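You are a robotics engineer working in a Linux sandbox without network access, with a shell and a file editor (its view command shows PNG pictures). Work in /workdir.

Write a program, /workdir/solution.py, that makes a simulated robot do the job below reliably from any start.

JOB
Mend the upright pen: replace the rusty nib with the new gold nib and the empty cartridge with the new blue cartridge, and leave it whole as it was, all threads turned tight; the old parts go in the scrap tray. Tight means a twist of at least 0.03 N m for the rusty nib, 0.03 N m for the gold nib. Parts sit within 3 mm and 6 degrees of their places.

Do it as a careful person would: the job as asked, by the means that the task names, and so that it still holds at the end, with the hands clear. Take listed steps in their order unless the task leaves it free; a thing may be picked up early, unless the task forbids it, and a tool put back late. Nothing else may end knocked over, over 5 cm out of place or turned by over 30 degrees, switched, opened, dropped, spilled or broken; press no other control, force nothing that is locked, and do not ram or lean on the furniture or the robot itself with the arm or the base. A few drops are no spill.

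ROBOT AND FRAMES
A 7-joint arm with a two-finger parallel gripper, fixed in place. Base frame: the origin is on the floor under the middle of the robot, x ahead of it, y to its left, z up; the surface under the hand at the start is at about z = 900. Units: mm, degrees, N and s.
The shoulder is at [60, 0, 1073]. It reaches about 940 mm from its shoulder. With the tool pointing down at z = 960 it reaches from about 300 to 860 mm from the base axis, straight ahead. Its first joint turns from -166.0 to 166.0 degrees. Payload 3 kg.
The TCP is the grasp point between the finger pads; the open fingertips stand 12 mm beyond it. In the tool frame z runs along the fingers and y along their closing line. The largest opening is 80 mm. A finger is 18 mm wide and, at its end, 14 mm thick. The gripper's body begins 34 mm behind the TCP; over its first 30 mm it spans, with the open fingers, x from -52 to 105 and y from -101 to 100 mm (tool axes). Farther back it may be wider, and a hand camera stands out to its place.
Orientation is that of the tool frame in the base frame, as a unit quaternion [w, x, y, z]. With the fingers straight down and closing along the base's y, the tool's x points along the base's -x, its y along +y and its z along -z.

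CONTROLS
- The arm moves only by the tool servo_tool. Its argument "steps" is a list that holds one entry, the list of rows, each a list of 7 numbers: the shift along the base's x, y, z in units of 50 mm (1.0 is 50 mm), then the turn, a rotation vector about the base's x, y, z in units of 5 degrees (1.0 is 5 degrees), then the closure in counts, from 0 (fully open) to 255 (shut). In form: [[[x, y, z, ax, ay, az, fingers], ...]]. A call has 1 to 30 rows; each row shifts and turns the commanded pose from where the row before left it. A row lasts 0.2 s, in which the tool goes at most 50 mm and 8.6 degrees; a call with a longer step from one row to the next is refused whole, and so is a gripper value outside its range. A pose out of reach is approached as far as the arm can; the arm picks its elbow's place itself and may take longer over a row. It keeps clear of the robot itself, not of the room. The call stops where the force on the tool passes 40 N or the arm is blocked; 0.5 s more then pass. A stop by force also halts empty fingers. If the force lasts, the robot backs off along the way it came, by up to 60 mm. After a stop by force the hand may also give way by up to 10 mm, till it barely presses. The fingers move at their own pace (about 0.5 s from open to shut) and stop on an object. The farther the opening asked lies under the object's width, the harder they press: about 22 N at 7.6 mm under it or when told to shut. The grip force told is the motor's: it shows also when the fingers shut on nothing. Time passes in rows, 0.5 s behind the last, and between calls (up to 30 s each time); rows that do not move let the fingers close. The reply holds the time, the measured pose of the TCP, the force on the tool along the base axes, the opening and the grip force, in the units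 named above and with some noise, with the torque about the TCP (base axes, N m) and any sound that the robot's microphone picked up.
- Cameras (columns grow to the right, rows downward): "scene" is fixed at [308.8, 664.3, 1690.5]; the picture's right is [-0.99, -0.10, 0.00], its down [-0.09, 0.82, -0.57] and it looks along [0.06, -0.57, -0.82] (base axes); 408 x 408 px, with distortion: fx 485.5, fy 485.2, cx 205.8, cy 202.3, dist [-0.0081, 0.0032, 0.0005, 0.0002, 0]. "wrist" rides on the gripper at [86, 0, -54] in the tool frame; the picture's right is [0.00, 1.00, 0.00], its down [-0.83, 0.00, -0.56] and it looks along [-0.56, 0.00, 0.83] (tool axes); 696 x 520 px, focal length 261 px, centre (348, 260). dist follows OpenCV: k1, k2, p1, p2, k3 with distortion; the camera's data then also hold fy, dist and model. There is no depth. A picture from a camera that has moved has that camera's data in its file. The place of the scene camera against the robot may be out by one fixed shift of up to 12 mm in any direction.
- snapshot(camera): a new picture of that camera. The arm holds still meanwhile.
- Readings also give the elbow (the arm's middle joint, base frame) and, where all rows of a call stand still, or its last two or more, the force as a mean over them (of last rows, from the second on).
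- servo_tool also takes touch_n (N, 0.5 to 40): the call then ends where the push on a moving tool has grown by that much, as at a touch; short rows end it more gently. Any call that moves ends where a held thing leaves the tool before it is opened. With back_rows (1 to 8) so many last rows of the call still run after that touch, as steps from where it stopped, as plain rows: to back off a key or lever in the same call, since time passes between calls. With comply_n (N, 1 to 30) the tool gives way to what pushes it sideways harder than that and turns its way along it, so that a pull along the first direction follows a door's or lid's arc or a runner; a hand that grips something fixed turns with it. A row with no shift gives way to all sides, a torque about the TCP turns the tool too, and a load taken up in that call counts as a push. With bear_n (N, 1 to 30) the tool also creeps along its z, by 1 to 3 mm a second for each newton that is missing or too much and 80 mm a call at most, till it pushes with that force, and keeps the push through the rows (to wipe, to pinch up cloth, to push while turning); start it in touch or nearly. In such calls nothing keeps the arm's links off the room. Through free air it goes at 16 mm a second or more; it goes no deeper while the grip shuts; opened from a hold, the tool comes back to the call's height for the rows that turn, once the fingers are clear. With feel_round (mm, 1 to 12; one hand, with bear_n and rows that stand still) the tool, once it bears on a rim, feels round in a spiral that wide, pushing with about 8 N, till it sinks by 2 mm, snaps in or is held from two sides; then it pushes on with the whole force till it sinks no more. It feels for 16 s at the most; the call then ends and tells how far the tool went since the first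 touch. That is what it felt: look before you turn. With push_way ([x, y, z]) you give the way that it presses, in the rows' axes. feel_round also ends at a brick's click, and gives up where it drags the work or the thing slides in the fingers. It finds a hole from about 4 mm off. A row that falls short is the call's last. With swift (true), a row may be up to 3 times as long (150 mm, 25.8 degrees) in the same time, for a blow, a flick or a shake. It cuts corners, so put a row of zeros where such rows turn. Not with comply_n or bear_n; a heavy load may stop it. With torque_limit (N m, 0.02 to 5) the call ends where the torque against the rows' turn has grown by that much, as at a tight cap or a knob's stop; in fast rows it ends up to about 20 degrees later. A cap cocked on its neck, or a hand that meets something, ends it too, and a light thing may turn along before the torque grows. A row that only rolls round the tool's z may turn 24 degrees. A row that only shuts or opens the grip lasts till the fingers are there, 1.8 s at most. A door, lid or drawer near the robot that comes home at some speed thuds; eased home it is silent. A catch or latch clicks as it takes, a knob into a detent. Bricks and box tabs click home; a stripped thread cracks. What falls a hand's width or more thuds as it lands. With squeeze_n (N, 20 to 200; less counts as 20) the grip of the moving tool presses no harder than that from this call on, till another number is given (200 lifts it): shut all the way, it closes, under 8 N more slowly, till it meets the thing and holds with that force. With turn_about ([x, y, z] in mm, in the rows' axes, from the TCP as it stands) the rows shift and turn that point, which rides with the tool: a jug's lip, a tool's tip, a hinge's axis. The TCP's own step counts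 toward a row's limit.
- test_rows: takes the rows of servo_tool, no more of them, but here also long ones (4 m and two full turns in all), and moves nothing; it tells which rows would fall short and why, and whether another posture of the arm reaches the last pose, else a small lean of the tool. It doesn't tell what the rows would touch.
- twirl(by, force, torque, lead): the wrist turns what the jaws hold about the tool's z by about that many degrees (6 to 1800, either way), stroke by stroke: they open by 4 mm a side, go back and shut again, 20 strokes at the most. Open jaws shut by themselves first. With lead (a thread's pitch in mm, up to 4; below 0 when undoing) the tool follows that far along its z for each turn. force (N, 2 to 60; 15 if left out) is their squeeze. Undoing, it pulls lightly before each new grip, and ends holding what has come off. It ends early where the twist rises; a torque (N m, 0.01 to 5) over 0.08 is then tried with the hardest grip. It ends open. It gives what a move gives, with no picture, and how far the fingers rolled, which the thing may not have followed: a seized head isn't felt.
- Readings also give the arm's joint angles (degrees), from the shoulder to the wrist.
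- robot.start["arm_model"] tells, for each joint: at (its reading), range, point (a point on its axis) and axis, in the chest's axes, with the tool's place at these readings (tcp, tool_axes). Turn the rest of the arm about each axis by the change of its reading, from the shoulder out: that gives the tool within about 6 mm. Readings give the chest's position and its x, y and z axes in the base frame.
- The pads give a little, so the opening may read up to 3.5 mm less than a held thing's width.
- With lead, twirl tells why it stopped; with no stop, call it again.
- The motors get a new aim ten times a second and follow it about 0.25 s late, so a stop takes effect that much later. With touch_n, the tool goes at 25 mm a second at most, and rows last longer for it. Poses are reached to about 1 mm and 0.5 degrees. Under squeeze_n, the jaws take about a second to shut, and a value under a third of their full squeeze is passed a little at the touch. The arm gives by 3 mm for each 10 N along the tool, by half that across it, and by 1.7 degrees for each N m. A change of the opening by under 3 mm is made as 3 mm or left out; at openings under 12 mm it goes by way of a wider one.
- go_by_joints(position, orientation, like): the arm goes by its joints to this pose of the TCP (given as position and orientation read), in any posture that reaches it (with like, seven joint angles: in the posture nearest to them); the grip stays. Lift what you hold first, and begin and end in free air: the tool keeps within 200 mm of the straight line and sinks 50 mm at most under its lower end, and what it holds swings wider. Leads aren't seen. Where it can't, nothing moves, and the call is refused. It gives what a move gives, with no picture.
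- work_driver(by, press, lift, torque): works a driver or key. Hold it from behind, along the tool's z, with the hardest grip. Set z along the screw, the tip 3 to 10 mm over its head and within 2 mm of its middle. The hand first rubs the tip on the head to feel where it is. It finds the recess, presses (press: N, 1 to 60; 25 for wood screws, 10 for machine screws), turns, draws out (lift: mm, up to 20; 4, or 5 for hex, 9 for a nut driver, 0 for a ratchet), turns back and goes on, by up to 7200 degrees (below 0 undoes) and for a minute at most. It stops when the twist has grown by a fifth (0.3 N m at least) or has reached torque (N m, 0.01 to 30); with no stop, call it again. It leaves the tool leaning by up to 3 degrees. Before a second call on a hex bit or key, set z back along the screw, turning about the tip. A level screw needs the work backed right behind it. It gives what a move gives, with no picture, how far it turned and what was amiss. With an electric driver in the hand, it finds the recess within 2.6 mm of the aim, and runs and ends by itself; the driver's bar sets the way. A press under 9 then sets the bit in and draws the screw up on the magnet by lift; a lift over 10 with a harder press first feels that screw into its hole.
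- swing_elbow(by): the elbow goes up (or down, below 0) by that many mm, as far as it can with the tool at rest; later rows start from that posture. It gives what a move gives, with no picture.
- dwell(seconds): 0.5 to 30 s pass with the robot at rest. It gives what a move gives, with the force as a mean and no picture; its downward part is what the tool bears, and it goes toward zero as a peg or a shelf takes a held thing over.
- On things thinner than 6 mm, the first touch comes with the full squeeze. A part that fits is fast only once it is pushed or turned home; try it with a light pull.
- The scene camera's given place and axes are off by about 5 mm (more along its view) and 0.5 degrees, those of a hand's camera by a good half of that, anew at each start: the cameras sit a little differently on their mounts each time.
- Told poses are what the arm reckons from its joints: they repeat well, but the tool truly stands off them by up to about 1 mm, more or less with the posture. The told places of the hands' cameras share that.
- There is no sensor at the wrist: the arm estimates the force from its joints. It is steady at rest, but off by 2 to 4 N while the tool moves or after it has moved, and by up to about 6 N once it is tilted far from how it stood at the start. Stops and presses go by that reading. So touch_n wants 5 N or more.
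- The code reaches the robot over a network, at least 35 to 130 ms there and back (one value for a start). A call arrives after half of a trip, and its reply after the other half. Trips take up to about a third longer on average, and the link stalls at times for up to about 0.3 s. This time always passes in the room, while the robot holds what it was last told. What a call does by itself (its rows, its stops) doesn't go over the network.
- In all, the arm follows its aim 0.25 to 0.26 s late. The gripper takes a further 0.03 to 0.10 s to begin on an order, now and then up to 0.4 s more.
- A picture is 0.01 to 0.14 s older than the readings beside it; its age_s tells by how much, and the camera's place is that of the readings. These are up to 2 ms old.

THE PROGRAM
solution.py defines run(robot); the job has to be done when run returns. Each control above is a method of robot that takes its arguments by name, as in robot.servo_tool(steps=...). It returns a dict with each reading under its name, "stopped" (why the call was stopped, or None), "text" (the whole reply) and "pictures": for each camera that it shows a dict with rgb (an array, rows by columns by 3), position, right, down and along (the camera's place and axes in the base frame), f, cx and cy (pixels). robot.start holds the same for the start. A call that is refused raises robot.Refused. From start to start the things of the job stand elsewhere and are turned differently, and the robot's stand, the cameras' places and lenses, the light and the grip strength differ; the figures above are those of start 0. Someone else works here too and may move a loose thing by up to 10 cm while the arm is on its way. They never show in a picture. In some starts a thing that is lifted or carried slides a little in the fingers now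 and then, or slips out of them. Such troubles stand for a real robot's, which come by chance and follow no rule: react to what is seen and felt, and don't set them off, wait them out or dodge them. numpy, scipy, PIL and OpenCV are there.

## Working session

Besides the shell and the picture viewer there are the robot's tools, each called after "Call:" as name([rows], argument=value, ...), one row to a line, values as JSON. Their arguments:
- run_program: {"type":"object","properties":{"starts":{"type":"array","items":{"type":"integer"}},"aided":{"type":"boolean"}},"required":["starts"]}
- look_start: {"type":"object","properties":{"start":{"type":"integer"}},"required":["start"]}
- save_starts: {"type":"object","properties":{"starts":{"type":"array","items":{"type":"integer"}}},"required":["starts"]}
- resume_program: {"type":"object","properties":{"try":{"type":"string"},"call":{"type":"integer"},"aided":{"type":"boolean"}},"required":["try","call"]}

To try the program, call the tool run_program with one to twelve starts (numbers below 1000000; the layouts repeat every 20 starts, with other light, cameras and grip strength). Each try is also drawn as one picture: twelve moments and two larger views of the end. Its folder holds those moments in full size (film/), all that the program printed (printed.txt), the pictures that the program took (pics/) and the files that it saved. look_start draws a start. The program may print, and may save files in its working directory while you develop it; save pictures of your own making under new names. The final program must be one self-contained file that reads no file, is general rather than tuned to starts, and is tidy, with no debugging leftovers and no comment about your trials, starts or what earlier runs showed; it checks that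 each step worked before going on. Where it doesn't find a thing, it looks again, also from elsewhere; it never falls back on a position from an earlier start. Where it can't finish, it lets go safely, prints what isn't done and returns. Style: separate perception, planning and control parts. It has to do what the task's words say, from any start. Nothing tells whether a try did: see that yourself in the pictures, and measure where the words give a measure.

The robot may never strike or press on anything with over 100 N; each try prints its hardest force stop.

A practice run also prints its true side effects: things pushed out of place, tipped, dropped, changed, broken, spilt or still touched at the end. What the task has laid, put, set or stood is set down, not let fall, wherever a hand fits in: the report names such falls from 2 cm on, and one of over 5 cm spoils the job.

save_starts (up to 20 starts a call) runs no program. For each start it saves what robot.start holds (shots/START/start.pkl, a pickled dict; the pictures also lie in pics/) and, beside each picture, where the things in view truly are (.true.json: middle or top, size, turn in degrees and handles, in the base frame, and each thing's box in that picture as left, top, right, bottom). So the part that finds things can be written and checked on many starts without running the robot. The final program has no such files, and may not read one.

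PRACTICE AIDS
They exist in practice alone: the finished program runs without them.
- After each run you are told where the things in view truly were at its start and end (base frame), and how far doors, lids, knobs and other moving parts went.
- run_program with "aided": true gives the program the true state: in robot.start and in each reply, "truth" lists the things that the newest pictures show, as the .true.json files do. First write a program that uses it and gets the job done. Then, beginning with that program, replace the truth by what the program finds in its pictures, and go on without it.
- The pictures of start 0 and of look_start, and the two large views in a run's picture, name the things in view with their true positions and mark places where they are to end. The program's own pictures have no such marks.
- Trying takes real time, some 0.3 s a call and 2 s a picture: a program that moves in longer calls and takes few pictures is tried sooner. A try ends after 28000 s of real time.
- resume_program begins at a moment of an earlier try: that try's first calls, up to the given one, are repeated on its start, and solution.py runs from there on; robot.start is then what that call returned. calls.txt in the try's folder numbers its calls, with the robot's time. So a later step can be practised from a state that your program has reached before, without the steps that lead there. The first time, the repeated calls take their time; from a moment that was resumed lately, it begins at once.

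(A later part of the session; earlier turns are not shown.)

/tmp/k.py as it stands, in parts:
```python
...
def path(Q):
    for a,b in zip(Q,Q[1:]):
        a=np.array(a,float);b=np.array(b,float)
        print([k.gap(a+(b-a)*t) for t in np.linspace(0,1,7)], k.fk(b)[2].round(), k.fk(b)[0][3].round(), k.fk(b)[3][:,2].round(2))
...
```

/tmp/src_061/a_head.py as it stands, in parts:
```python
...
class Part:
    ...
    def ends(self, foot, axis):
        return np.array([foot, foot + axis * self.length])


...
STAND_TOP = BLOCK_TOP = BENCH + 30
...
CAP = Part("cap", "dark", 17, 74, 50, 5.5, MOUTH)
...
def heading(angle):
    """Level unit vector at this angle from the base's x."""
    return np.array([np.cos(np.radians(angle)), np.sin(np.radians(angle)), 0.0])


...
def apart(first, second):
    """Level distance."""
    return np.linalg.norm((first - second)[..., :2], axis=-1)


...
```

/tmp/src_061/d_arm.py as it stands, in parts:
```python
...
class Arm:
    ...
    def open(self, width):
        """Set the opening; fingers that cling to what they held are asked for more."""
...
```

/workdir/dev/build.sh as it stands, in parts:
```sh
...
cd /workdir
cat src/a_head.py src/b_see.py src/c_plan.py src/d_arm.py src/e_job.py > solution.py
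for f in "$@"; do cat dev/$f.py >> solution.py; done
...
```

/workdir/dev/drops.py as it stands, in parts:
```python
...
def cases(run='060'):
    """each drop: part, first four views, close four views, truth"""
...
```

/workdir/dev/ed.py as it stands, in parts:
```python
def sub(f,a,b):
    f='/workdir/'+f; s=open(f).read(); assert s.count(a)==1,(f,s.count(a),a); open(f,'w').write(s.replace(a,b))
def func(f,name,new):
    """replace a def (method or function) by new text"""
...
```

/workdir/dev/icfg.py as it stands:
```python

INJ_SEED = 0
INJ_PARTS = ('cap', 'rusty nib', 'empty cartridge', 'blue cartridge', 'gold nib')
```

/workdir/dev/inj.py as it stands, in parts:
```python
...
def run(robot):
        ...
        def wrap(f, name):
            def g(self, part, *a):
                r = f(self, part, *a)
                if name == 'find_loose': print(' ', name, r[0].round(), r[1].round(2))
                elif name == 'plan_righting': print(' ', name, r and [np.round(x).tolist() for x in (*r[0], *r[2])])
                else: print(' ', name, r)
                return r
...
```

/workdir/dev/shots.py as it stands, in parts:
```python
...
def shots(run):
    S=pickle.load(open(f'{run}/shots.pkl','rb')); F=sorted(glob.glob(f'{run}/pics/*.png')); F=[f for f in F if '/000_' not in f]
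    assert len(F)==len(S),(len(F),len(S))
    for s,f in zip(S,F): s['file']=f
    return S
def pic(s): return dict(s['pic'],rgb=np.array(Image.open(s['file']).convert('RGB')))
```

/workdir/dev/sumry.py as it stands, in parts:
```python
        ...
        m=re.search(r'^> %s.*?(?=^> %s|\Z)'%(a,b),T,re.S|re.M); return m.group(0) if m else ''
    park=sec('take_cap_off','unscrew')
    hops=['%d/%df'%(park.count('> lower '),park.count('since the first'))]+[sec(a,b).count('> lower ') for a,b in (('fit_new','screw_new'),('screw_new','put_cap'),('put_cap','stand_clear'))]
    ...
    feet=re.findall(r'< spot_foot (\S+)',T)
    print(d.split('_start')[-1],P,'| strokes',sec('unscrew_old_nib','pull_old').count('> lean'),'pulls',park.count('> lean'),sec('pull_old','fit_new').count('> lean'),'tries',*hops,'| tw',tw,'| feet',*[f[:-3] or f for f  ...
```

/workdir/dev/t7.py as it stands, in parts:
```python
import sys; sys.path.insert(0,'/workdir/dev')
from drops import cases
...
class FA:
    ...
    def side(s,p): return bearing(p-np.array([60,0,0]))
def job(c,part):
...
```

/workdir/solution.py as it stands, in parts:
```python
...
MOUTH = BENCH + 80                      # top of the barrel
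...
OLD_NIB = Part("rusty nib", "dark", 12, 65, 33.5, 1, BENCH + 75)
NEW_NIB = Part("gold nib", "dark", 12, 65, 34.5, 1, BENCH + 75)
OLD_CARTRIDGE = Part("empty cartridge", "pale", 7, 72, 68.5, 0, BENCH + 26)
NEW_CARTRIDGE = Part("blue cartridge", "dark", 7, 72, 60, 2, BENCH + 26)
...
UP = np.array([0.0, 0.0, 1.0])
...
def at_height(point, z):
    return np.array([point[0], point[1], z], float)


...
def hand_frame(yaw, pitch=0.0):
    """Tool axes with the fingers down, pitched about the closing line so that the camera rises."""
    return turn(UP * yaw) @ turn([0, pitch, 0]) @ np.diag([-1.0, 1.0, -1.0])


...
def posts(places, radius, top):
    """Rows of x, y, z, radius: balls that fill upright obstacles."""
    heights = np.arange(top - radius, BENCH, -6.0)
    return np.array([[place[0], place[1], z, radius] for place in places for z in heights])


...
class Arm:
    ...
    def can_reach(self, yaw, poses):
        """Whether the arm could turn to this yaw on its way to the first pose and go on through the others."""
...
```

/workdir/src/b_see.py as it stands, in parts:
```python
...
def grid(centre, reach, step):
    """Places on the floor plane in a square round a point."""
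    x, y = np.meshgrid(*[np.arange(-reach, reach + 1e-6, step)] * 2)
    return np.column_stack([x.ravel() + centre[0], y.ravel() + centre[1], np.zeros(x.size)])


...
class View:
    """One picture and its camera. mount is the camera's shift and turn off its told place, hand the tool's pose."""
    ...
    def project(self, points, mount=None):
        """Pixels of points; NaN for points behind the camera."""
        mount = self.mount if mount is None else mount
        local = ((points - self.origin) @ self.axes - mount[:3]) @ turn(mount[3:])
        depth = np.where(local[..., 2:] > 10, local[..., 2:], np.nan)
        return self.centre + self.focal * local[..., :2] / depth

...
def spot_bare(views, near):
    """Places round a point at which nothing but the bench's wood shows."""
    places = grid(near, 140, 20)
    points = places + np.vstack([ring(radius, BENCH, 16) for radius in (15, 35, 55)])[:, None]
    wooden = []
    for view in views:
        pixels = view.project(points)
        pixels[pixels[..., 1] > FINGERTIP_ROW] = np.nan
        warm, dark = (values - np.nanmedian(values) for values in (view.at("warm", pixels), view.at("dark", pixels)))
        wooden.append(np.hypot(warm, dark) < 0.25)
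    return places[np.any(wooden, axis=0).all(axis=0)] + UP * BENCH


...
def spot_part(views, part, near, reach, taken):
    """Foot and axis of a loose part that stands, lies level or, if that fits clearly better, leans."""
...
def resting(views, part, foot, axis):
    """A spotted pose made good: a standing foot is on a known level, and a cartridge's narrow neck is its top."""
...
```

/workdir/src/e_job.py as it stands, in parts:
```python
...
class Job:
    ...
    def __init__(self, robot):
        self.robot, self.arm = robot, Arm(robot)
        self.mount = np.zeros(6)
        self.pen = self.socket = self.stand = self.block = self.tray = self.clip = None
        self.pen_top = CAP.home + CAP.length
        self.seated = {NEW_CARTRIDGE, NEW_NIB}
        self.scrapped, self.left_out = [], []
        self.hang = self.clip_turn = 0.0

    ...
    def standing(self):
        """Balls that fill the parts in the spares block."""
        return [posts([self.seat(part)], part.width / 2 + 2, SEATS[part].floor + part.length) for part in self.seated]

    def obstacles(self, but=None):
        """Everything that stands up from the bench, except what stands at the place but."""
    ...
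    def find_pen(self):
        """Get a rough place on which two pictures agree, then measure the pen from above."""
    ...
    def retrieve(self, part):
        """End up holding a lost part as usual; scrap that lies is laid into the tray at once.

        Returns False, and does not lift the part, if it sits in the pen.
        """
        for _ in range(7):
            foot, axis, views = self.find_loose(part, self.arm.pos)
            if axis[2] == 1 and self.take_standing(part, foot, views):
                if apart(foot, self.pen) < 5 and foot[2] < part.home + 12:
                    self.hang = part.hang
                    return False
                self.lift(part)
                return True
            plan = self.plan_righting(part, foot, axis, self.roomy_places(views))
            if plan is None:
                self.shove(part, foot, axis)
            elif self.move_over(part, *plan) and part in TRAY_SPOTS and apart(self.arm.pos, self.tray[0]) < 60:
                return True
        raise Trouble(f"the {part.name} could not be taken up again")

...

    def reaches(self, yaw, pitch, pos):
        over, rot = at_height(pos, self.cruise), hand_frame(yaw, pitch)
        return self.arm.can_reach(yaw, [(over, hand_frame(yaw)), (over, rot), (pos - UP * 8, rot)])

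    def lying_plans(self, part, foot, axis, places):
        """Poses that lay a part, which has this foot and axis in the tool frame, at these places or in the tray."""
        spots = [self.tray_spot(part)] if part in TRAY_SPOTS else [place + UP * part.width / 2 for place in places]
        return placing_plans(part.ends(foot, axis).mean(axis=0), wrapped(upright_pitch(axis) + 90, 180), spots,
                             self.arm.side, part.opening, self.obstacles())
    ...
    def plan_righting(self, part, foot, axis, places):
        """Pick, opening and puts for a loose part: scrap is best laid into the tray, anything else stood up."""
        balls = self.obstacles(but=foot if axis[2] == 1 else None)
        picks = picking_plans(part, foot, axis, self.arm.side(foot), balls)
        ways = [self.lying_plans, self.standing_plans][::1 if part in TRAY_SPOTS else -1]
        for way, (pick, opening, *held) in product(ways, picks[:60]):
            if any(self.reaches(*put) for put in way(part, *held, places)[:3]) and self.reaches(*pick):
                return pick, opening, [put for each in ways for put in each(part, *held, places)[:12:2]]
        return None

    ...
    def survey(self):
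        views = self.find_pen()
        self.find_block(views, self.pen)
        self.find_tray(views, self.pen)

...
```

View /tmp/f.png

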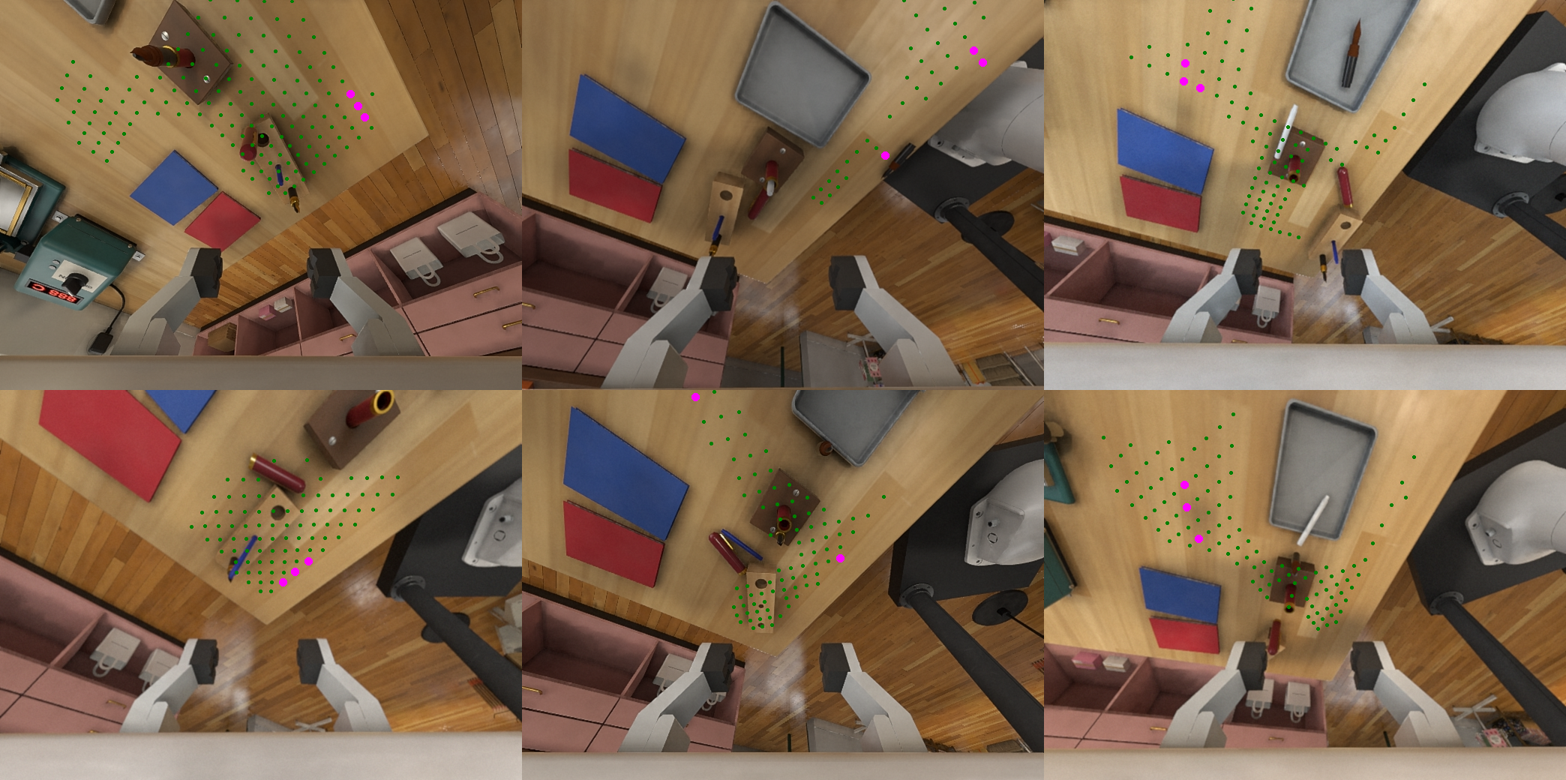

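```bash
cd /workdir && cat > /tmp/p.py <<'EOF'
import sys; sys.path.insert(0,'/workdir/dev')
from ed import *
func('src/e_job.py','roomy_places','''
    def roomy_places(self):
        """A few bare places on the bench, well away from all things, and behind the pen rather than at the edge."""
        behind = self.pen + heading(self.arm.side(self.pen)) * 120
        room = apart(self.bare[:, None], self.obstacles()[:, :3]).min(axis=1, initial=100)
        return list(self.bare[np.argsort(apart(self.bare, behind) / 3 - room)[:3]])
''')
sub('src/e_job.py','self.roomy_places(views)','self.roomy_places()')
sub('src/b_see.py','places = grid(near, 140, 20)','places = grid(near, 200, 20)')
sub('src/b_see.py','for radius in (15, 35, 55)','for radius in (15, 30, 45)')
sub('src/e_job.py','''        views = self.find_pen()
''','''        views = self.find_pen()
        self.bare = spot_bare(views, self.pen)
''')
sub('src/e_job.py','self.block = self.tray = self.clip = None','self.block = self.tray = self.bare = self.clip = None')
EOF
python3 /tmp/p.py && sh dev/build.sh && cat > dev/t11.py <<'EOF'
import sys; sys.path.insert(0,'/workdir/dev')
from t7 import *
from shots import pic
from PIL import Image,ImageDraw
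C=cases(); W=Image.new('RGB',(696*4,520*2))
for k,c in enumerate(C[::5]):
    j=job(c,CAP); V=[S.View(pic(s),c['near'][0]['mount'].copy(),(s['pos'],s['rot'])) for s in c['S'][1:5]]
    j.bare=B=spot_bare(V,j.pen); R=j.roomy_places()
    s=c['S'][0]; v=S.View(pic(s),s['mount'].copy()); im=Image.open(s['file']).convert('RGB'); d=ImageDraw.Draw(im)
    for p in v.project(B):
        if np.isfinite(p).all(): d.ellipse((p[0]-2,p[1]-2,p[0]+2,p[1]+2),fill='green')
    for p in v.project(np.array(R).reshape(-1,3)):
        if np.isfinite(p).all(): d.ellipse((p[0]-5,p[1]-5,p[0]+5,p[1]+5),fill='magenta')
    W.paste(im,(k%4*696,k//4*520)); print(len(B),np.round(np.array(R).reshape(-1,3)-j.pen)[:,:2].tolist())
W.resize((1856,693)).save('/tmp/f.png')
EOF
python3 dev/t11.py
```

```text
47 [[120.0, -20.0], [100.0, 0.0], [120.0, -40.0]]
55 [[-100.0, 100.0], [-120.0, 80.0], [-120.0, 100.0]]
57 [[140.0, -20.0], [160.0, -20.0], [120.0, -20.0]]
48 [[100.0, 80.0], [120.0, 100.0], [120.0, 80.0]]
61 [[-40.0, 140.0], [100.0, 80.0], [-60.0, 140.0]]
36 [[100.0, 80.0], [120.0, 100.0], [120.0, 80.0]]
42 [[-120.0, 60.0], [-140.0, 60.0], [-140.0, 80.0]]
33 [[100.0, 80.0], [120.0, 100.0], [120.0, 80.0]]
```

View /tmp/f.png

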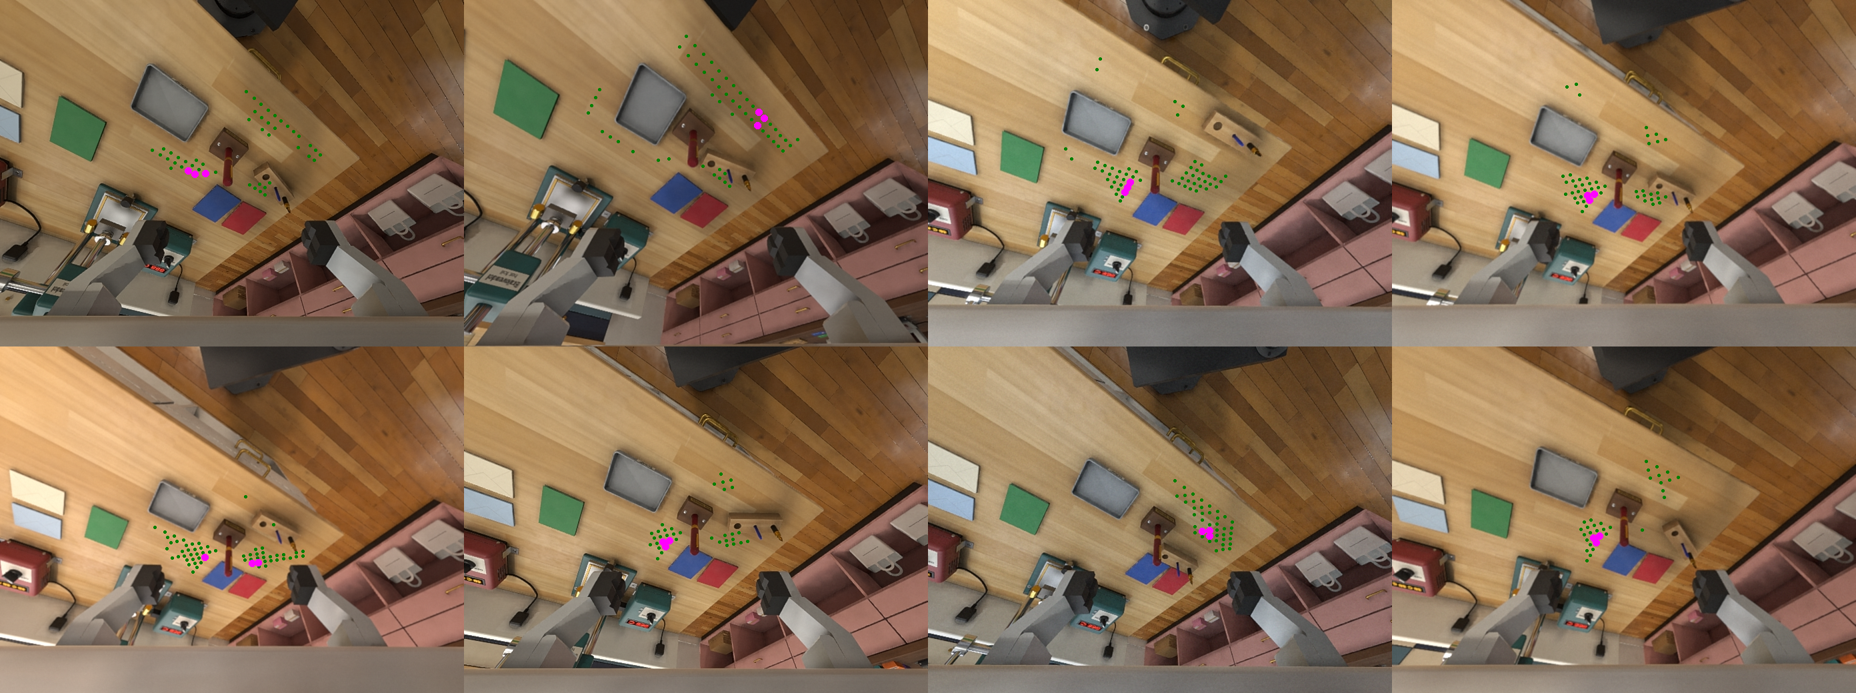

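```bash
cd /workdir && cat > /tmp/p.py <<'EOF'
import sys; sys.path.insert(0,'/workdir/dev')
from ed import *
sub('src/b_see.py','np.hypot(warm, dark) < 0.25','np.hypot(warm, 0.7 * dark) < 0.22')
func('src/e_job.py','reaches','''
    def reaches(self, yaw, pitch, pos):
        """Whether the arm gets there without leaning its wrist far beyond the pen, where tall things may stand."""
        arm, over, rot = self.arm, at_height(pos, self.cruise), hand_frame(yaw, pitch)
        wrist, hand, pen = apart(np.array([pos - rot[:, 2] * 250, pos, self.pen]), arm.shoulder)
        return (wrist < max(hand + 20, pen + 130)
                and arm.can_reach(yaw, [(over, hand_frame(yaw)), (over, rot), (pos - UP * 8, rot)]))
''')
sub('src/e_job.py','way(part, *held, places)[:3])','way(part, *held, places)[:8])')
sub('src/e_job.py','each(part, *held, places)[:12:2]]','each(part, *held, places)[:10]]')
EOF
python3 /tmp/p.py && sh dev/build.sh && cat > dev/t12.py <<'EOF'
import sys,glob; sys.path.insert(0,'/workdir/dev')
import numpy as np
from shots import *
sys.path.insert(0,'/workdir'); import solution as S
from solution import *
from multiprocessing import Pool
def go(d):
    Sh=shots(d); out=[]
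    # pairs of views over the socket with nothing held, in order: old nib, empty cartridge, bare, blue, gold, cap
    P=[(a,b) for a,b in zip(Sh[9:],Sh[10:]) if a['held'] is None and b['held'] is None and a['pen'] is not None and b['n']==a['n']+2 and apart(a['pos'],a['pen'])<5 and apart(b['pos'],b['pen'])<5 and a['pos'][2]>1060]
    if len(P)!=6: return d[-4:]+' %d pairs'%len(P)
    for (a,b),part in zip(P,(OLD_NIB,OLD_CARTRIDGE,NEW_CARTRIDGE,NEW_CARTRIDGE,NEW_NIB,CAP)):
        V=[S.View(pic(s),s['mount'].copy(),(s['pos'],s['rot'])) for s in (a,b)]
        F=spot_part(V,part,a['pen'],40,posts([a['pen']],10,MOUTH+4))
        if F: F=resting(V,part,*F)
        out.append('%s %s'%(part.name[:5],F and '%.0f z%.0f u%.2f'%(apart(F[0],a['pen']),F[0][2],F[1][2])))
    return d[-4:]+' '+' | '.join(out)
print('\n'.join(Pool(2).map(go,sorted(glob.glob('/workdir/runs/059_start*')))))
EOF
OMP_NUM_THREADS=1 python3 dev/t12.py
```

```text
2000 13 pairs
2001 rusty 1 z977 u1.00 | empty 1 z996 u0.79 | blue  74 z1018 u0.56 | blue  19 z943 u0.93 | gold  1 z971 u1.00 | cap 1 z979 u1.00
2002 7 pairs
2003 7 pairs
2004 rusty 1 z976 u1.00 | empty 63 z964 u0.80 | blue  41 z995 u0.72 | blue  58 z917 u0.70 | gold  1 z974 u1.00 | cap 1 z978 u1.00
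2005 4 pairs
2007 rusty 2 z965 u1.00 | empty 27 z900 u1.00 | blue  None | blue  None | gold  None | cap 0 z975 u1.00
2008 rusty 1 z963 u1.00 | empty 27 z900 u1.00 | blue  None | blue  None | gold  None | cap 1 z976 u1.00
2009 rusty 1 z978 u1.00 | empty 20 z1014 u0.80 | blue  50 z983 u0.73 | blue  21 z952 u0.81 | gold  1 z975 u1.00 | cap 1 z979 u1.00
2010 rusty 1 z977 u1.00 | empty 14 z983 u0.75 | blue  30 z1006 u0.72 | blue  17 z949 u0.91 | gold  1 z974 u1.00 | cap 1 z979 u1.00
2011 rusty 0 z976 u1.00 | empty 2 z994 u0.78 | blue  75 z989 u0.65 | blue  2 z976 u0.88 | gold  1 z974 u1.00 | cap 1 z979 u1.00
2012 7 pairs
```

```bash
cd /workdir && cat > /tmp/p.py <<'EOF'
import sys; sys.path.insert(0,'/workdir/dev')
from ed import *
func('src/e_job.py','spot_loose','''
    def spot_loose(self, views, part, near, reach):
        """Foot and axis of a part that rests on something low or on the pen."""
        pose = spot_part(views, part, near, reach, np.vstack([posts([self.pen], 10, MOUTH + 4), *self.standing()]))
        rests = pose and (part.ends(*pose)[:, 2].min() < STAND_TOP + 22 or apart(pose[0], self.pen) < 8)
        return pose if rests else None
''')
EOF
python3 /tmp/p.py && sed -i "s/(\*r\[0\], \*r\[2\])/(*r[0], *r[2][0])/" dev/inj.py && sed -i 's/INJ_SEED = 0/INJ_SEED = 1/' dev/icfg.py && sed -i "s/sec('unscrew_old_nib','pull_old')/sec('scrap_old_nib','scrap_old_c')/; s/sec('pull_old','fit_new')/sec('scrap_old_c','fit_new')/; s/sec('take_cap_off','unscrew')/sec('take_cap_off','scrap_old_nib')/" dev/sumry.py && sed -i "s/'reaches', /'reaches', 'rise', /" dev/trace.py && sh dev/build.sh icfg inj trace
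```

```text
(no output)
```

Call:
run_program(starts=[2000,2001,2004,2007,2009,2010], aided=true)

```text
start 2000: the program ran to its end; ended at 154 s after 82 calls; force stops 0; side effects: none; picture: runs/064_start2000/film.png
truly, at the start (base frame, mm): blue cartridge middle [434.0, 422.0, 941.0], turned -104.0 degrees; gold nib middle [445.0, 466.0, 957.0], turned -104.0 degrees; pen cap middle [419.0, 260.0, 1017.0], turned -90.0 degrees; scrap tray top [420.0, 110.0, 904.0], turned -90.0 degrees; scrap tray middle [420.0, 110.0, 909.0], turned -90.0 degrees; pen barrel middle [420.0, 260.0, 943.0], turned -90.0 degrees; hot foil press lever middle [793.0, 23.0, 1222.0], turned to -0.0 degrees (shut 0.0, open 65.0); blank jotter middle [600.0, -35.0, 903.0], turned -91.0 degrees
truly, at the end (base frame, mm): blue cartridge middle [434.0, 422.0, 941.0], turned -104.0 degrees; gold nib middle [445.0, 466.0, 957.0], turned -104.0 degrees; pen cap middle [415.0, 314.0, 908.0], turned -70.0 degrees; rusty nib middle [420.0, 260.0, 1008.0], turned -90.0 degrees; scrap tray top [420.0, 110.0, 904.0], turned -90.0 degrees; pen barrel middle [420.0, 260.0, 943.0], turned -90.0 degrees; spares block middle [434.0, 422.0, 915.0], turned -104.0 degrees; blank jotter middle [600.0, 345.0, 903.0], turned -94.0 degrees; scrap tray middle [420.0, 110.0, 909.0], turned -90.0 degrees; blank jotter middle [600.0, 450.0, 903.0], turned -87.0 degrees; maker bench drawer one middle [447.0, 235.0, 750.0], slid to 0.0 (shut 0.0, open 331.0); hot foil press power switch middle [820.0, 320.0, 986.0], turned to -45.0 degrees (shut -45.0, open 45.0); hot foil press ram middle [805.0, 130.0, 1086.0], slid to -0.0 (shut 0.0, open 36.0)
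truly, parts that move: hot foil press lever turns from 0 (shut) to 65 (open) degrees: -0 at the start, -0 to -0 on the way, -0 at the end; maker bench drawer one slides from 0 (shut) to 331 (open) mm: 0 at the start, 0 to 0 on the way, 0 at the end; hot foil press ram slides from 0 (shut) to 36 (open) mm: -0 at the start, -0 to -0 on the way, -0 at the end; hot foil press power switch turns from -45 (shut) to 45 (open) degrees: -45 at the start, -45 to -45 on the way, -45 at the end; hot foil press die slides from 0 (shut) to 18 (open) mm: -0 at the start, -0 to -0 on the way, -0 at the end; hot foil press table slides from 0 (shut) to 130 (open) mm: 0 at the start, 0 to 0 on the way, 0 at the end; maker bench drawer two slides from 0 (shut) to 331 (open) mm: 0 at the start, 0 to 0 on the way, 0 at the end
INJ cap [ 423.  344. 1115.]
Looking again: the cap slipped out of the fingers.
  find_loose [427. 319. 909.] [-0.94 -0.35  0.  ]
  plan_righting None
  shove None
  find_loose [450. 327. 909.] [-0.94 -0.34  0.  ]
  plan_righting None
Stopped: the hand has no room where the cap lies. Not done: taking the cap off, scrapping the rusty nib, scrapping the empty cartridge, fitting the blue cartridge, screwing the gold nib tight, putting the cap on.

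start 2001: the program ran to its end; ended at 618 s after 298 calls; force stops 0; side effects: none; picture: runs/064_start2001/film.png
truly, at the start (base frame, mm): blue cartridge middle [373.0, 480.0, 941.0], turned -84.0 degrees; gold nib middle [368.0, 525.0, 957.0], turned -84.0 degrees; pen cap middle [419.0, 360.0, 1017.0], turned -90.0 degrees; scrap tray top [420.0, 210.0, 904.0], turned -90.0 degrees; spares block middle [373.0, 480.0, 915.0], turned -84.0 degrees; pen barrel middle [420.0, 360.0, 943.0], turned -90.0 degrees
truly, at the end (base frame, mm): blue cartridge middle [373.0, 480.0, 941.0], turned -86.0 degrees; gold nib middle [368.0, 525.0, 957.0], turned -81.0 degrees; pen cap middle [481.0, 479.0, 908.0], turned 116.0 degrees; rusty nib middle [420.0, 360.0, 1008.0], turned -91.0 degrees; scrap tray top [420.0, 210.0, 904.0], turned -90.0 degrees; pen barrel middle [420.0, 360.0, 943.0], turned -91.0 degrees; spares block middle [373.0, 480.0, 915.0], turned -84.0 degrees; blank jotter middle [600.0, 445.0, 903.0], turned -94.0 degrees; blank jotter middle [600.0, 550.0, 903.0], turned -87.0 degrees; hot foil press power switch middle [820.0, 420.0, 986.0], turned to -45.0 degrees (shut -45.0, open 45.0); scrap tray middle [420.0, 210.0, 909.0], turned -90.0 degrees; hot foil press ram middle [805.0, 230.0, 1086.0], slid to -0.0 (shut 0.0, open 36.0); hot foil press die middle [805.0, 230.0, 969.0], slid to -0.0 (shut 0.0, open 18.0)
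truly, parts that move: maker bench drawer one slides from 0 (shut) to 331 (open) mm: 0 at the start, 0 to 0 on the way, 0 at the end; hot foil press ram slides from 0 (shut) to 36 (open) mm: -0 at the start, -0 to -0 on the way, -0 at the end; hot foil press power switch turns from -45 (shut) to 45 (open) degrees: -45 at the start, -45 to -45 on the way, -45 at the end; hot foil press die slides from 0 (shut) to 18 (open) mm: -0 at the start, -0 to -0 on the way, -0 at the end; hot foil press table slides from 0 (shut) to 130 (open) mm: 0 at the start, 0 to 0 on the way, 0 at the end
INJ cap [ 387.  419. 1115.]
Looking again: the cap slipped out of the fingers.
  find_loose [500. 576. 910.] [-0.33 -0.94  0.  ]
  plan_righting [71.0, 0, [484.0, 529.0, 912.0], 37.0, 0.0, [470.0, 472.0, 911.0]]
  move_over True
  find_loose [510. 503. 908.] [-0.8 -0.6  0. ]
  plan_righting [217.0, 0, [470.0, 474.0, 911.0], 25.0, 0.0, [492.0, 486.0, 911.0]]
  move_over True
  find_loose [448. 466. 908.] [0.91 0.41 0.  ]
  plan_righting [24.0, 0, [493.0, 486.0, 911.0], 25.0, 0.0, [492.0, 486.0, 911.0]]
  move_over True
  find_loose [447. 463. 909.] [0.91 0.41 0.  ]
  plan_righting [24.0, 0, [493.0, 483.0, 912.0], 25.0, 0.0, [492.0, 486.0, 911.0]]
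  move_over True
  find_loose [448. 460. 909.] [0.91 0.41 0.  ]
  plan_righting [24.0, 0, [494.0, 481.0, 912.0], 25.0, 0.0, [492.0, 486.0, 911.0]]
  move_over True
  find_loose [447. 463. 909.] [0.92 0.4  0.  ]
  plan_righting [24.0, 0, [492.0, 483.0, 912.0], 25.0, 0.0, [492.0, 486.0, 911.0]]
  move_over True
  find_loose [447. 463. 908.] [0.91 0.41 0.  ]
  plan_righting [24.0, 0, [493.0, 484.0, 911.0], 25.0, 0.0, [492.0, 486.0, 911.0]]
  move_over True
Stopped: the cap could not be taken up again. Not done: taking the cap off, scrapping the rusty nib, scrapping the empty cartridge, fitting the blue cartridge, screwing the gold nib tight, putting the cap on.

start 2004: the program ran to its end; ended at 862 s after 478 calls; force stops 0; side effects: pen ink old was dropped, not set down; picture: runs/064_start2004/film.png
truly, at the start (base frame, mm): blue cartridge middle [476.0, 454.0, 941.0], turned -65.0 degrees; gold nib middle [457.0, 495.0, 957.0], turned -65.0 degrees; pen cap middle [519.0, 260.0, 1017.0], turned -90.0 degrees; scrap tray top [520.0, 110.0, 904.0], turned -90.0 degrees; scrap tray middle [520.0, 110.0, 909.0], turned -90.0 degrees; padded envelope middle [675.0, -195.0, 903.0], turned -88.0 degrees; blank jotter middle [700.0, -35.0, 903.0], turned -91.0 degrees
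truly, at the end (base frame, mm): pen cap middle [519.0, 261.0, 1017.0], turned -95.0 degrees; rusty nib middle [522.0, 129.0, 910.0], turned -6.0 degrees; empty cartridge middle [514.0, 57.0, 908.0], turned -102.0 degrees; scrap tray top [522.0, 107.0, 904.0], turned -92.0 degrees; pen barrel middle [520.0, 261.0, 943.0], turned -118.0 degrees; scrap tray middle [522.0, 107.0, 909.0], turned -92.0 degrees; spares block middle [476.0, 454.0, 915.0], turned -65.0 degrees; blank jotter middle [700.0, 345.0, 903.0], turned -94.0 degrees; blank jotter middle [700.0, 450.0, 903.0], turned -87.0 degrees; hot foil press ram middle [905.0, 130.0, 1086.0], slid to -0.0 (shut 0.0, open 36.0); blank jotter middle [700.0, -35.0, 903.0], turned -91.0 degrees; hot foil press power switch middle [920.0, 320.0, 986.0], turned to -45.0 degrees (shut -45.0, open 45.0); hot foil press die middle [905.0, 130.0, 969.0], slid to -0.0 (shut 0.0, open 18.0)
truly, parts that move: maker bench drawer one slides from 0 (shut) to 331 (open) mm: 0 at the start, 0 to 0 on the way, 0 at the end; hot foil press ram slides from 0 (shut) to 36 (open) mm: -0 at the start, -0 to -0 on the way, -0 at the end; hot foil press power switch turns from -45 (shut) to 45 (open) degrees: -45 at the start, -45 to -45 on the way, -45 at the end; hot foil press die slides from 0 (shut) to 18 (open) mm: -0 at the start, -0 to -0 on the way, -0 at the end; hot foil press table slides from 0 (shut) to 130 (open) mm: 0 at the start, 0 to 0 on the way, 0 at the end
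INJ cap [ 520.  258. 1092.]
Looking again: the cap slipped out of the fingers.
  find_loose [520. 258. 979.] [0. 0. 1.]
  take_standing True
INJ rusty nib [ 520.  181. 1064.]
Looking again: the rusty nib slipped out of the fingers.
  find_loose [480. 208. 906.] [ 0.95 -0.32  0.  ]
  plan_righting None
  shove None
  find_loose [567. 180. 906.] [ 0.96 -0.28  0.  ]
  plan_righting [164.0, 0, [599.0, 170.0, 911.0], 87.0, 0.0, [521.0, 122.0, 915.0]]
  move_over True
INJ empty cartridge [ 522.  102. 1084.]
Looking again: the empty cartridge slipped out of the fingers.
  find_loose [550.  48. 908.] [-0.98  0.19  0.  ]
  plan_righting None
INJ blue cartridge [ 512.  293. 1075.]
Looking again: the blue cartridge slipped out of the fingers.
  find_loose [504. 328. 910.] [0. 0. 1.]
  take_standing True
INJ gold nib [ 519.  260. 1064.]
Looking again: the gold nib slipped out of the fingers.
  find_loose [520. 259. 977.] [0. 0. 1.]
  take_standing True
The pen is mended.

start 2007: the program ran to its end; ended at 968 s after 517 calls; force stops 0; side effects: pen nib old was dropped, not set down; picture: runs/064_start2007/film.png
truly, at the start (base frame, mm): blue cartridge middle [60.0, 584.0, 941.0], turned -43.0 degrees; gold nib middle [27.0, 615.0, 957.0], turned -43.0 degrees; pen cap middle [183.0, 480.0, 1017.0], turned -45.0 degrees; scrap tray top [290.0, 375.0, 904.0], turned -45.0 degrees; pen barrel middle [184.0, 481.0, 943.0], turned -45.0 degrees; spares block middle [60.0, 584.0, 915.0], turned -43.0 degrees; scrap tray middle [290.0, 375.0, 909.0], turned -45.0 degrees
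truly, at the end (base frame, mm): pen cap middle [183.0, 480.0, 1017.0], turned -52.0 degrees; rusty nib middle [275.0, 387.0, 910.0], turned -137.0 degrees; empty cartridge middle [306.0, 362.0, 908.0], turned 134.0 degrees; scrap tray top [290.0, 375.0, 904.0], turned -45.0 degrees; pen barrel middle [184.0, 481.0, 943.0], turned -71.0 degrees; spares block middle [60.0, 585.0, 915.0], turned -43.0 degrees; scrap tray middle [290.0, 375.0, 909.0], turned -45.0 degrees; blank jotter middle [251.0, 668.0, 903.0], turned -49.0 degrees; blank jotter middle [177.0, 742.0, 903.0], turned -42.0 degrees; hot foil press ram middle [548.0, 661.0, 1086.0], slid to -0.0 (shut 0.0, open 36.0); blank jotter middle [520.0, 400.0, 903.0], turned -46.0 degrees; hot foil press power switch middle [424.0, 806.0, 986.0], turned to -45.0 degrees (shut -45.0, open 45.0); hot foil press die middle [548.0, 661.0, 969.0], slid to -0.0 (shut 0.0, open 18.0)
truly, parts that move: maker bench drawer one slides from 0 (shut) to 331 (open) mm: 0 at the start, 0 to 0 on the way, 0 at the end; hot foil press power switch turns from -45 (shut) to 45 (open) degrees: -45 at the start, -45 to -45 on the way, -45 at the end; hot foil press die slides from 0 (shut) to 18 (open) mm: -0 at the start, -0 to -0 on the way, -0 at the end; hot foil press table slides from 0 (shut) to 130 (open) mm: 0 at the start, 0 to 0 on the way, 0 at the end; hot foil press ram slides from 0 (shut) to 36 (open) mm: -0 at the start, -0 to -0 on the way, -0 at the end; wax melter power switch turns from -45 (shut) to 45 (open) degrees: -45 at the start, -45 to -45 on the way, -45 at the end
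INJ cap [ 183.  481. 1080.]
Looking again: the cap slipped out of the fingers.
  find_loose [184. 481. 980.] [0. 0. 1.]
  take_standing True
INJ rusty nib [ 287.  375. 1064.]
Looking again: the rusty nib slipped out of the fingers.
  find_loose [273. 367. 911.] [0.89 0.46 0.  ]
  plan_righting [27.0, 0, [303.0, 383.0, 916.0], 133.0, 0.0, [274.0, 388.0, 915.0]]
  move_over True
INJ empty cartridge [ 314.  361. 1083.]
Looking again: the empty cartridge slipped out of the fingers.
  find_loose [381. 329. 905.] [ 1.    0.08 -0.  ]
  plan_righting [5.0, 0, [441.0, 334.0, 912.0], 44.0, 0.0, [320.0, 379.0, 915.0]]
  move_over True
Looking again: the empty cartridge is not in the scrap tray.
  find_loose [276. 338. 909.] [0.72 0.7  0.  ]
  plan_righting [224.0, 0, [319.0, 380.0, 917.0], 224.0, 0.0, [323.0, 379.0, 915.0]]
  move_over True
INJ blue cartridge [ 183.  482. 1075.]
Looking again: the blue cartridge slipped out of the fingers.
  find_loose [183. 481. 973.] [0. 0. 1.]
  take_standing True
INJ gold nib [ 183.  481. 1064.]
Looking again: the gold nib slipped out of the fingers.
  find_loose [183. 481. 977.] [0. 0. 1.]
  take_standing True
The pen is mended.

start 2009: the program ran to its end; ended at 860 s after 476 calls; force stops 0; side effects: pen ink old was dropped, not set down; picture: runs/064_start2009/film.png
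truly, at the start (base frame, mm): blue cartridge middle [43.0, 549.0, 941.0], turned -16.0 degrees; gold nib middle [0.0, 561.0, 957.0], turned -16.0 degrees; pen cap middle [183.0, 480.0, 1017.0], turned -45.0 degrees; scrap tray top [290.0, 375.0, 904.0], turned -45.0 degrees; spares block middle [43.0, 549.0, 915.0], turned -16.0 degrees; pen barrel middle [184.0, 481.0, 943.0], turned -45.0 degrees
truly, at the end (base frame, mm): pen cap middle [183.0, 480.0, 1017.0], turned -49.0 degrees; rusty nib middle [270.0, 370.0, 910.0], turned 57.0 degrees; empty cartridge middle [290.0, 338.0, 908.0], turned -113.0 degrees; scrap tray top [290.0, 375.0, 904.0], turned -45.0 degrees; pen barrel middle [184.0, 481.0, 943.0], turned -72.0 degrees; spares block middle [43.0, 549.0, 915.0], turned -15.0 degrees; scrap tray middle [290.0, 375.0, 909.0], turned -45.0 degrees; blank jotter middle [251.0, 668.0, 903.0], turned -49.0 degrees; blank jotter middle [177.0, 742.0, 903.0], turned -42.0 degrees; hot foil press ram middle [548.0, 661.0, 1086.0], slid to -0.0 (shut 0.0, open 36.0); blank jotter middle [520.0, 400.0, 903.0], turned -46.0 degrees; hot foil press power switch middle [424.0, 806.0, 986.0], turned to -45.0 degrees (shut -45.0, open 45.0); hot foil press die middle [548.0, 661.0, 969.0], slid to -0.0 (shut 0.0, open 18.0)
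truly, parts that move: maker bench drawer one slides from 0 (shut) to 331 (open) mm: 0 at the start, 0 to 0 on the way, 0 at the end; hot foil press power switch turns from -45 (shut) to 45 (open) degrees: -45 at the start, -45 to -45 on the way, -45 at the end; hot foil press die slides from 0 (shut) to 18 (open) mm: -0 at the start, -0 to -0 on the way, -0 at the end; hot foil press table slides from 0 (shut) to 130 (open) mm: 0 at the start, 0 to 0 on the way, 0 at the end; hot foil press ram slides from 0 (shut) to 36 (open) mm: -0 at the start, -0 to -0 on the way, -0 at the end
INJ cap [ 184.  481. 1080.]
Looking again: the cap slipped out of the fingers.
  find_loose [184. 481. 980.] [0. 0. 1.]
  take_standing True
INJ rusty nib [ 239.  425. 1064.]
Looking again: the rusty nib slipped out of the fingers.
  find_loose [221. 465. 905.] [ 0.82 -0.47  0.33]
  plan_righting [135.0, -5, [248.0, 449.0, 922.0], 144.0, -25.0, [283.0, 383.0, 916.0]]
  move_over True
INJ empty cartridge [ 301.  369. 1084.]
Looking again: the empty cartridge slipped out of the fingers.
  find_loose [323. 324. 906.] [-0.92  0.39  0.  ]
  plan_righting None
INJ blue cartridge [ 183.  480. 1074.]
Looking again: the blue cartridge slipped out of the fingers.
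  find_loose [184. 481. 971.] [0. 0. 1.]
  take_standing True
INJ gold nib [ 183.  481. 1064.]
Looking again: the gold nib slipped out of the fingers.
  find_loose [184. 481. 973.] [0. 0. 1.]
  take_standing True
The pen is mended.

start 2010: the program ran to its end; ended at 989 s after 526 calls; force stops 0; side effects: none; picture: runs/064_start2010/film.png
truly, at the start (base frame, mm): blue cartridge middle [337.0, 473.0, 941.0], turned -119.0 degrees; gold nib middle [359.0, 513.0, 957.0], turned -119.0 degrees; pen cap middle [419.0, 310.0, 1017.0], turned -90.0 degrees; scrap tray top [420.0, 160.0, 904.0], turned -90.0 degrees; pen barrel middle [420.0, 310.0, 943.0], turned -90.0 degrees; scrap tray middle [420.0, 160.0, 909.0], turned -90.0 degrees; blank jotter middle [600.0, 395.0, 903.0], turned -94.0 degrees; spares block middle [337.0, 473.0, 915.0], turned -119.0 degrees; hot foil press ram middle [805.0, 180.0, 1086.0], slid to -0.0 (shut 0.0, open 36.0); hot foil press lever middle [793.0, 73.0, 1222.0], turned to -0.0 degrees (shut 0.0, open 65.0); blank jotter middle [600.0, 15.0, 903.0], turned -91.0 degrees; blank jotter middle [600.0, 500.0, 903.0], turned -87.0 degrees; hot foil press die middle [805.0, 180.0, 969.0], slid to -0.0 (shut 0.0, open 18.0); maker bench drawer one middle [447.0, 285.0, 750.0], slid to 0.0 (shut 0.0, open 331.0)
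truly, at the end (base frame, mm): pen cap middle [418.0, 310.0, 1017.0], turned -90.0 degrees; rusty nib middle [426.0, 195.0, 910.0], turned 67.0 degrees; empty cartridge middle [384.0, 164.0, 908.0], turned -167.0 degrees; scrap tray top [420.0, 160.0, 904.0], turned -90.0 degrees; pen barrel middle [420.0, 310.0, 943.0], turned -116.0 degrees; scrap tray middle [420.0, 160.0, 909.0], turned -90.0 degrees; spares block middle [337.0, 473.0, 915.0], turned -118.0 degrees; blank jotter middle [600.0, 395.0, 903.0], turned -94.0 degrees; blank jotter middle [600.0, 500.0, 903.0], turned -87.0 degrees; maker bench drawer one middle [447.0, 285.0, 750.0], slid to 0.0 (shut 0.0, open 331.0); hot foil press ram middle [805.0, 180.0, 1086.0], slid to -0.0 (shut 0.0, open 36.0); blank jotter middle [600.0, 15.0, 903.0], turned -91.0 degrees; hot foil press power switch middle [820.0, 370.0, 986.0], turned to -45.0 degrees (shut -45.0, open 45.0); hot foil press die middle [805.0, 180.0, 969.0], slid to -0.0 (shut 0.0, open 18.0); hot foil press lever middle [793.0, 73.0, 1222.0], turned to -0.0 degrees (shut 0.0, open 65.0)
truly, parts that move: hot foil press ram slides from 0 (shut) to 36 (open) mm: -0 at the start, -0 to -0 on the way, -0 at the end; hot foil press lever turns from 0 (shut) to 65 (open) degrees: -0 at the start, -0 to -0 on the way, -0 at the end; hot foil press die slides from 0 (shut) to 18 (open) mm: -0 at the start, -0 to -0 on the way, -0 at the end; maker bench drawer one slides from 0 (shut) to 331 (open) mm: 0 at the start, 0 to 0 on the way, 0 at the end; hot foil press power switch turns from -45 (shut) to 45 (open) degrees: -45 at the start, -45 to -45 on the way, -45 at the end; hot foil press table slides from 0 (shut) to 130 (open) mm: 0 at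 the start, 0 to 0 on the way, 0 at the end; maker bench drawer two slides from 0 (shut) to 331 (open) mm: 0 at the start, 0 to 0 on the way, 0 at the end
INJ cap [ 418.  310. 1081.]
Looking again: the cap slipped out of the fingers.
  find_loose [420. 309. 979.] [0. 0. 1.]
  take_standing True
INJ rusty nib [ 420.  283. 1064.]
Looking again: the rusty nib slipped out of the fingers.
  find_loose [418. 306. 995.] [-0.15 -0.43  0.89]
  plan_righting [236.0, -20, [413.0, 292.0, 1032.0], -22.0, 44.0, [428.0, 171.0, 913.0]]
  move_over True
INJ empty cartridge [ 420.  259. 1084.]
Looking again: the empty cartridge slipped out of the fingers.
  find_loose [377. 199. 912.] [ 0.21 -0.98 -0.02]
  plan_righting None
INJ blue cartridge [ 353.  440. 1075.]
Looking again: the blue cartridge slipped out of the fingers.
  find_loose [236. 537. 905.] [ 0.71  0.71 -0.  ]
  plan_righting [210.0, 0, [274.0, 575.0, 913.0], 145.0, 90.0, [319.0, 483.0, 984.0]]
  move_over True
  find_loose [326. 477. 930.] [0. 0. 1.]
  take_standing True
INJ gold nib [ 421.  309. 1066.]
Looking again: the gold nib slipped out of the fingers.
  find_loose [534. 231. 909.] [-0.86  0.51 -0.05]
  plan_righting [-16.0, -10, [505.0, 249.0, 914.0], 144.0, 83.0, [342.0, 497.0, 964.0]]
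  move_over True
  find_loose [351. 490. 930.] [0. 0. 1.]
  take_standing True
The pen is mended.
```

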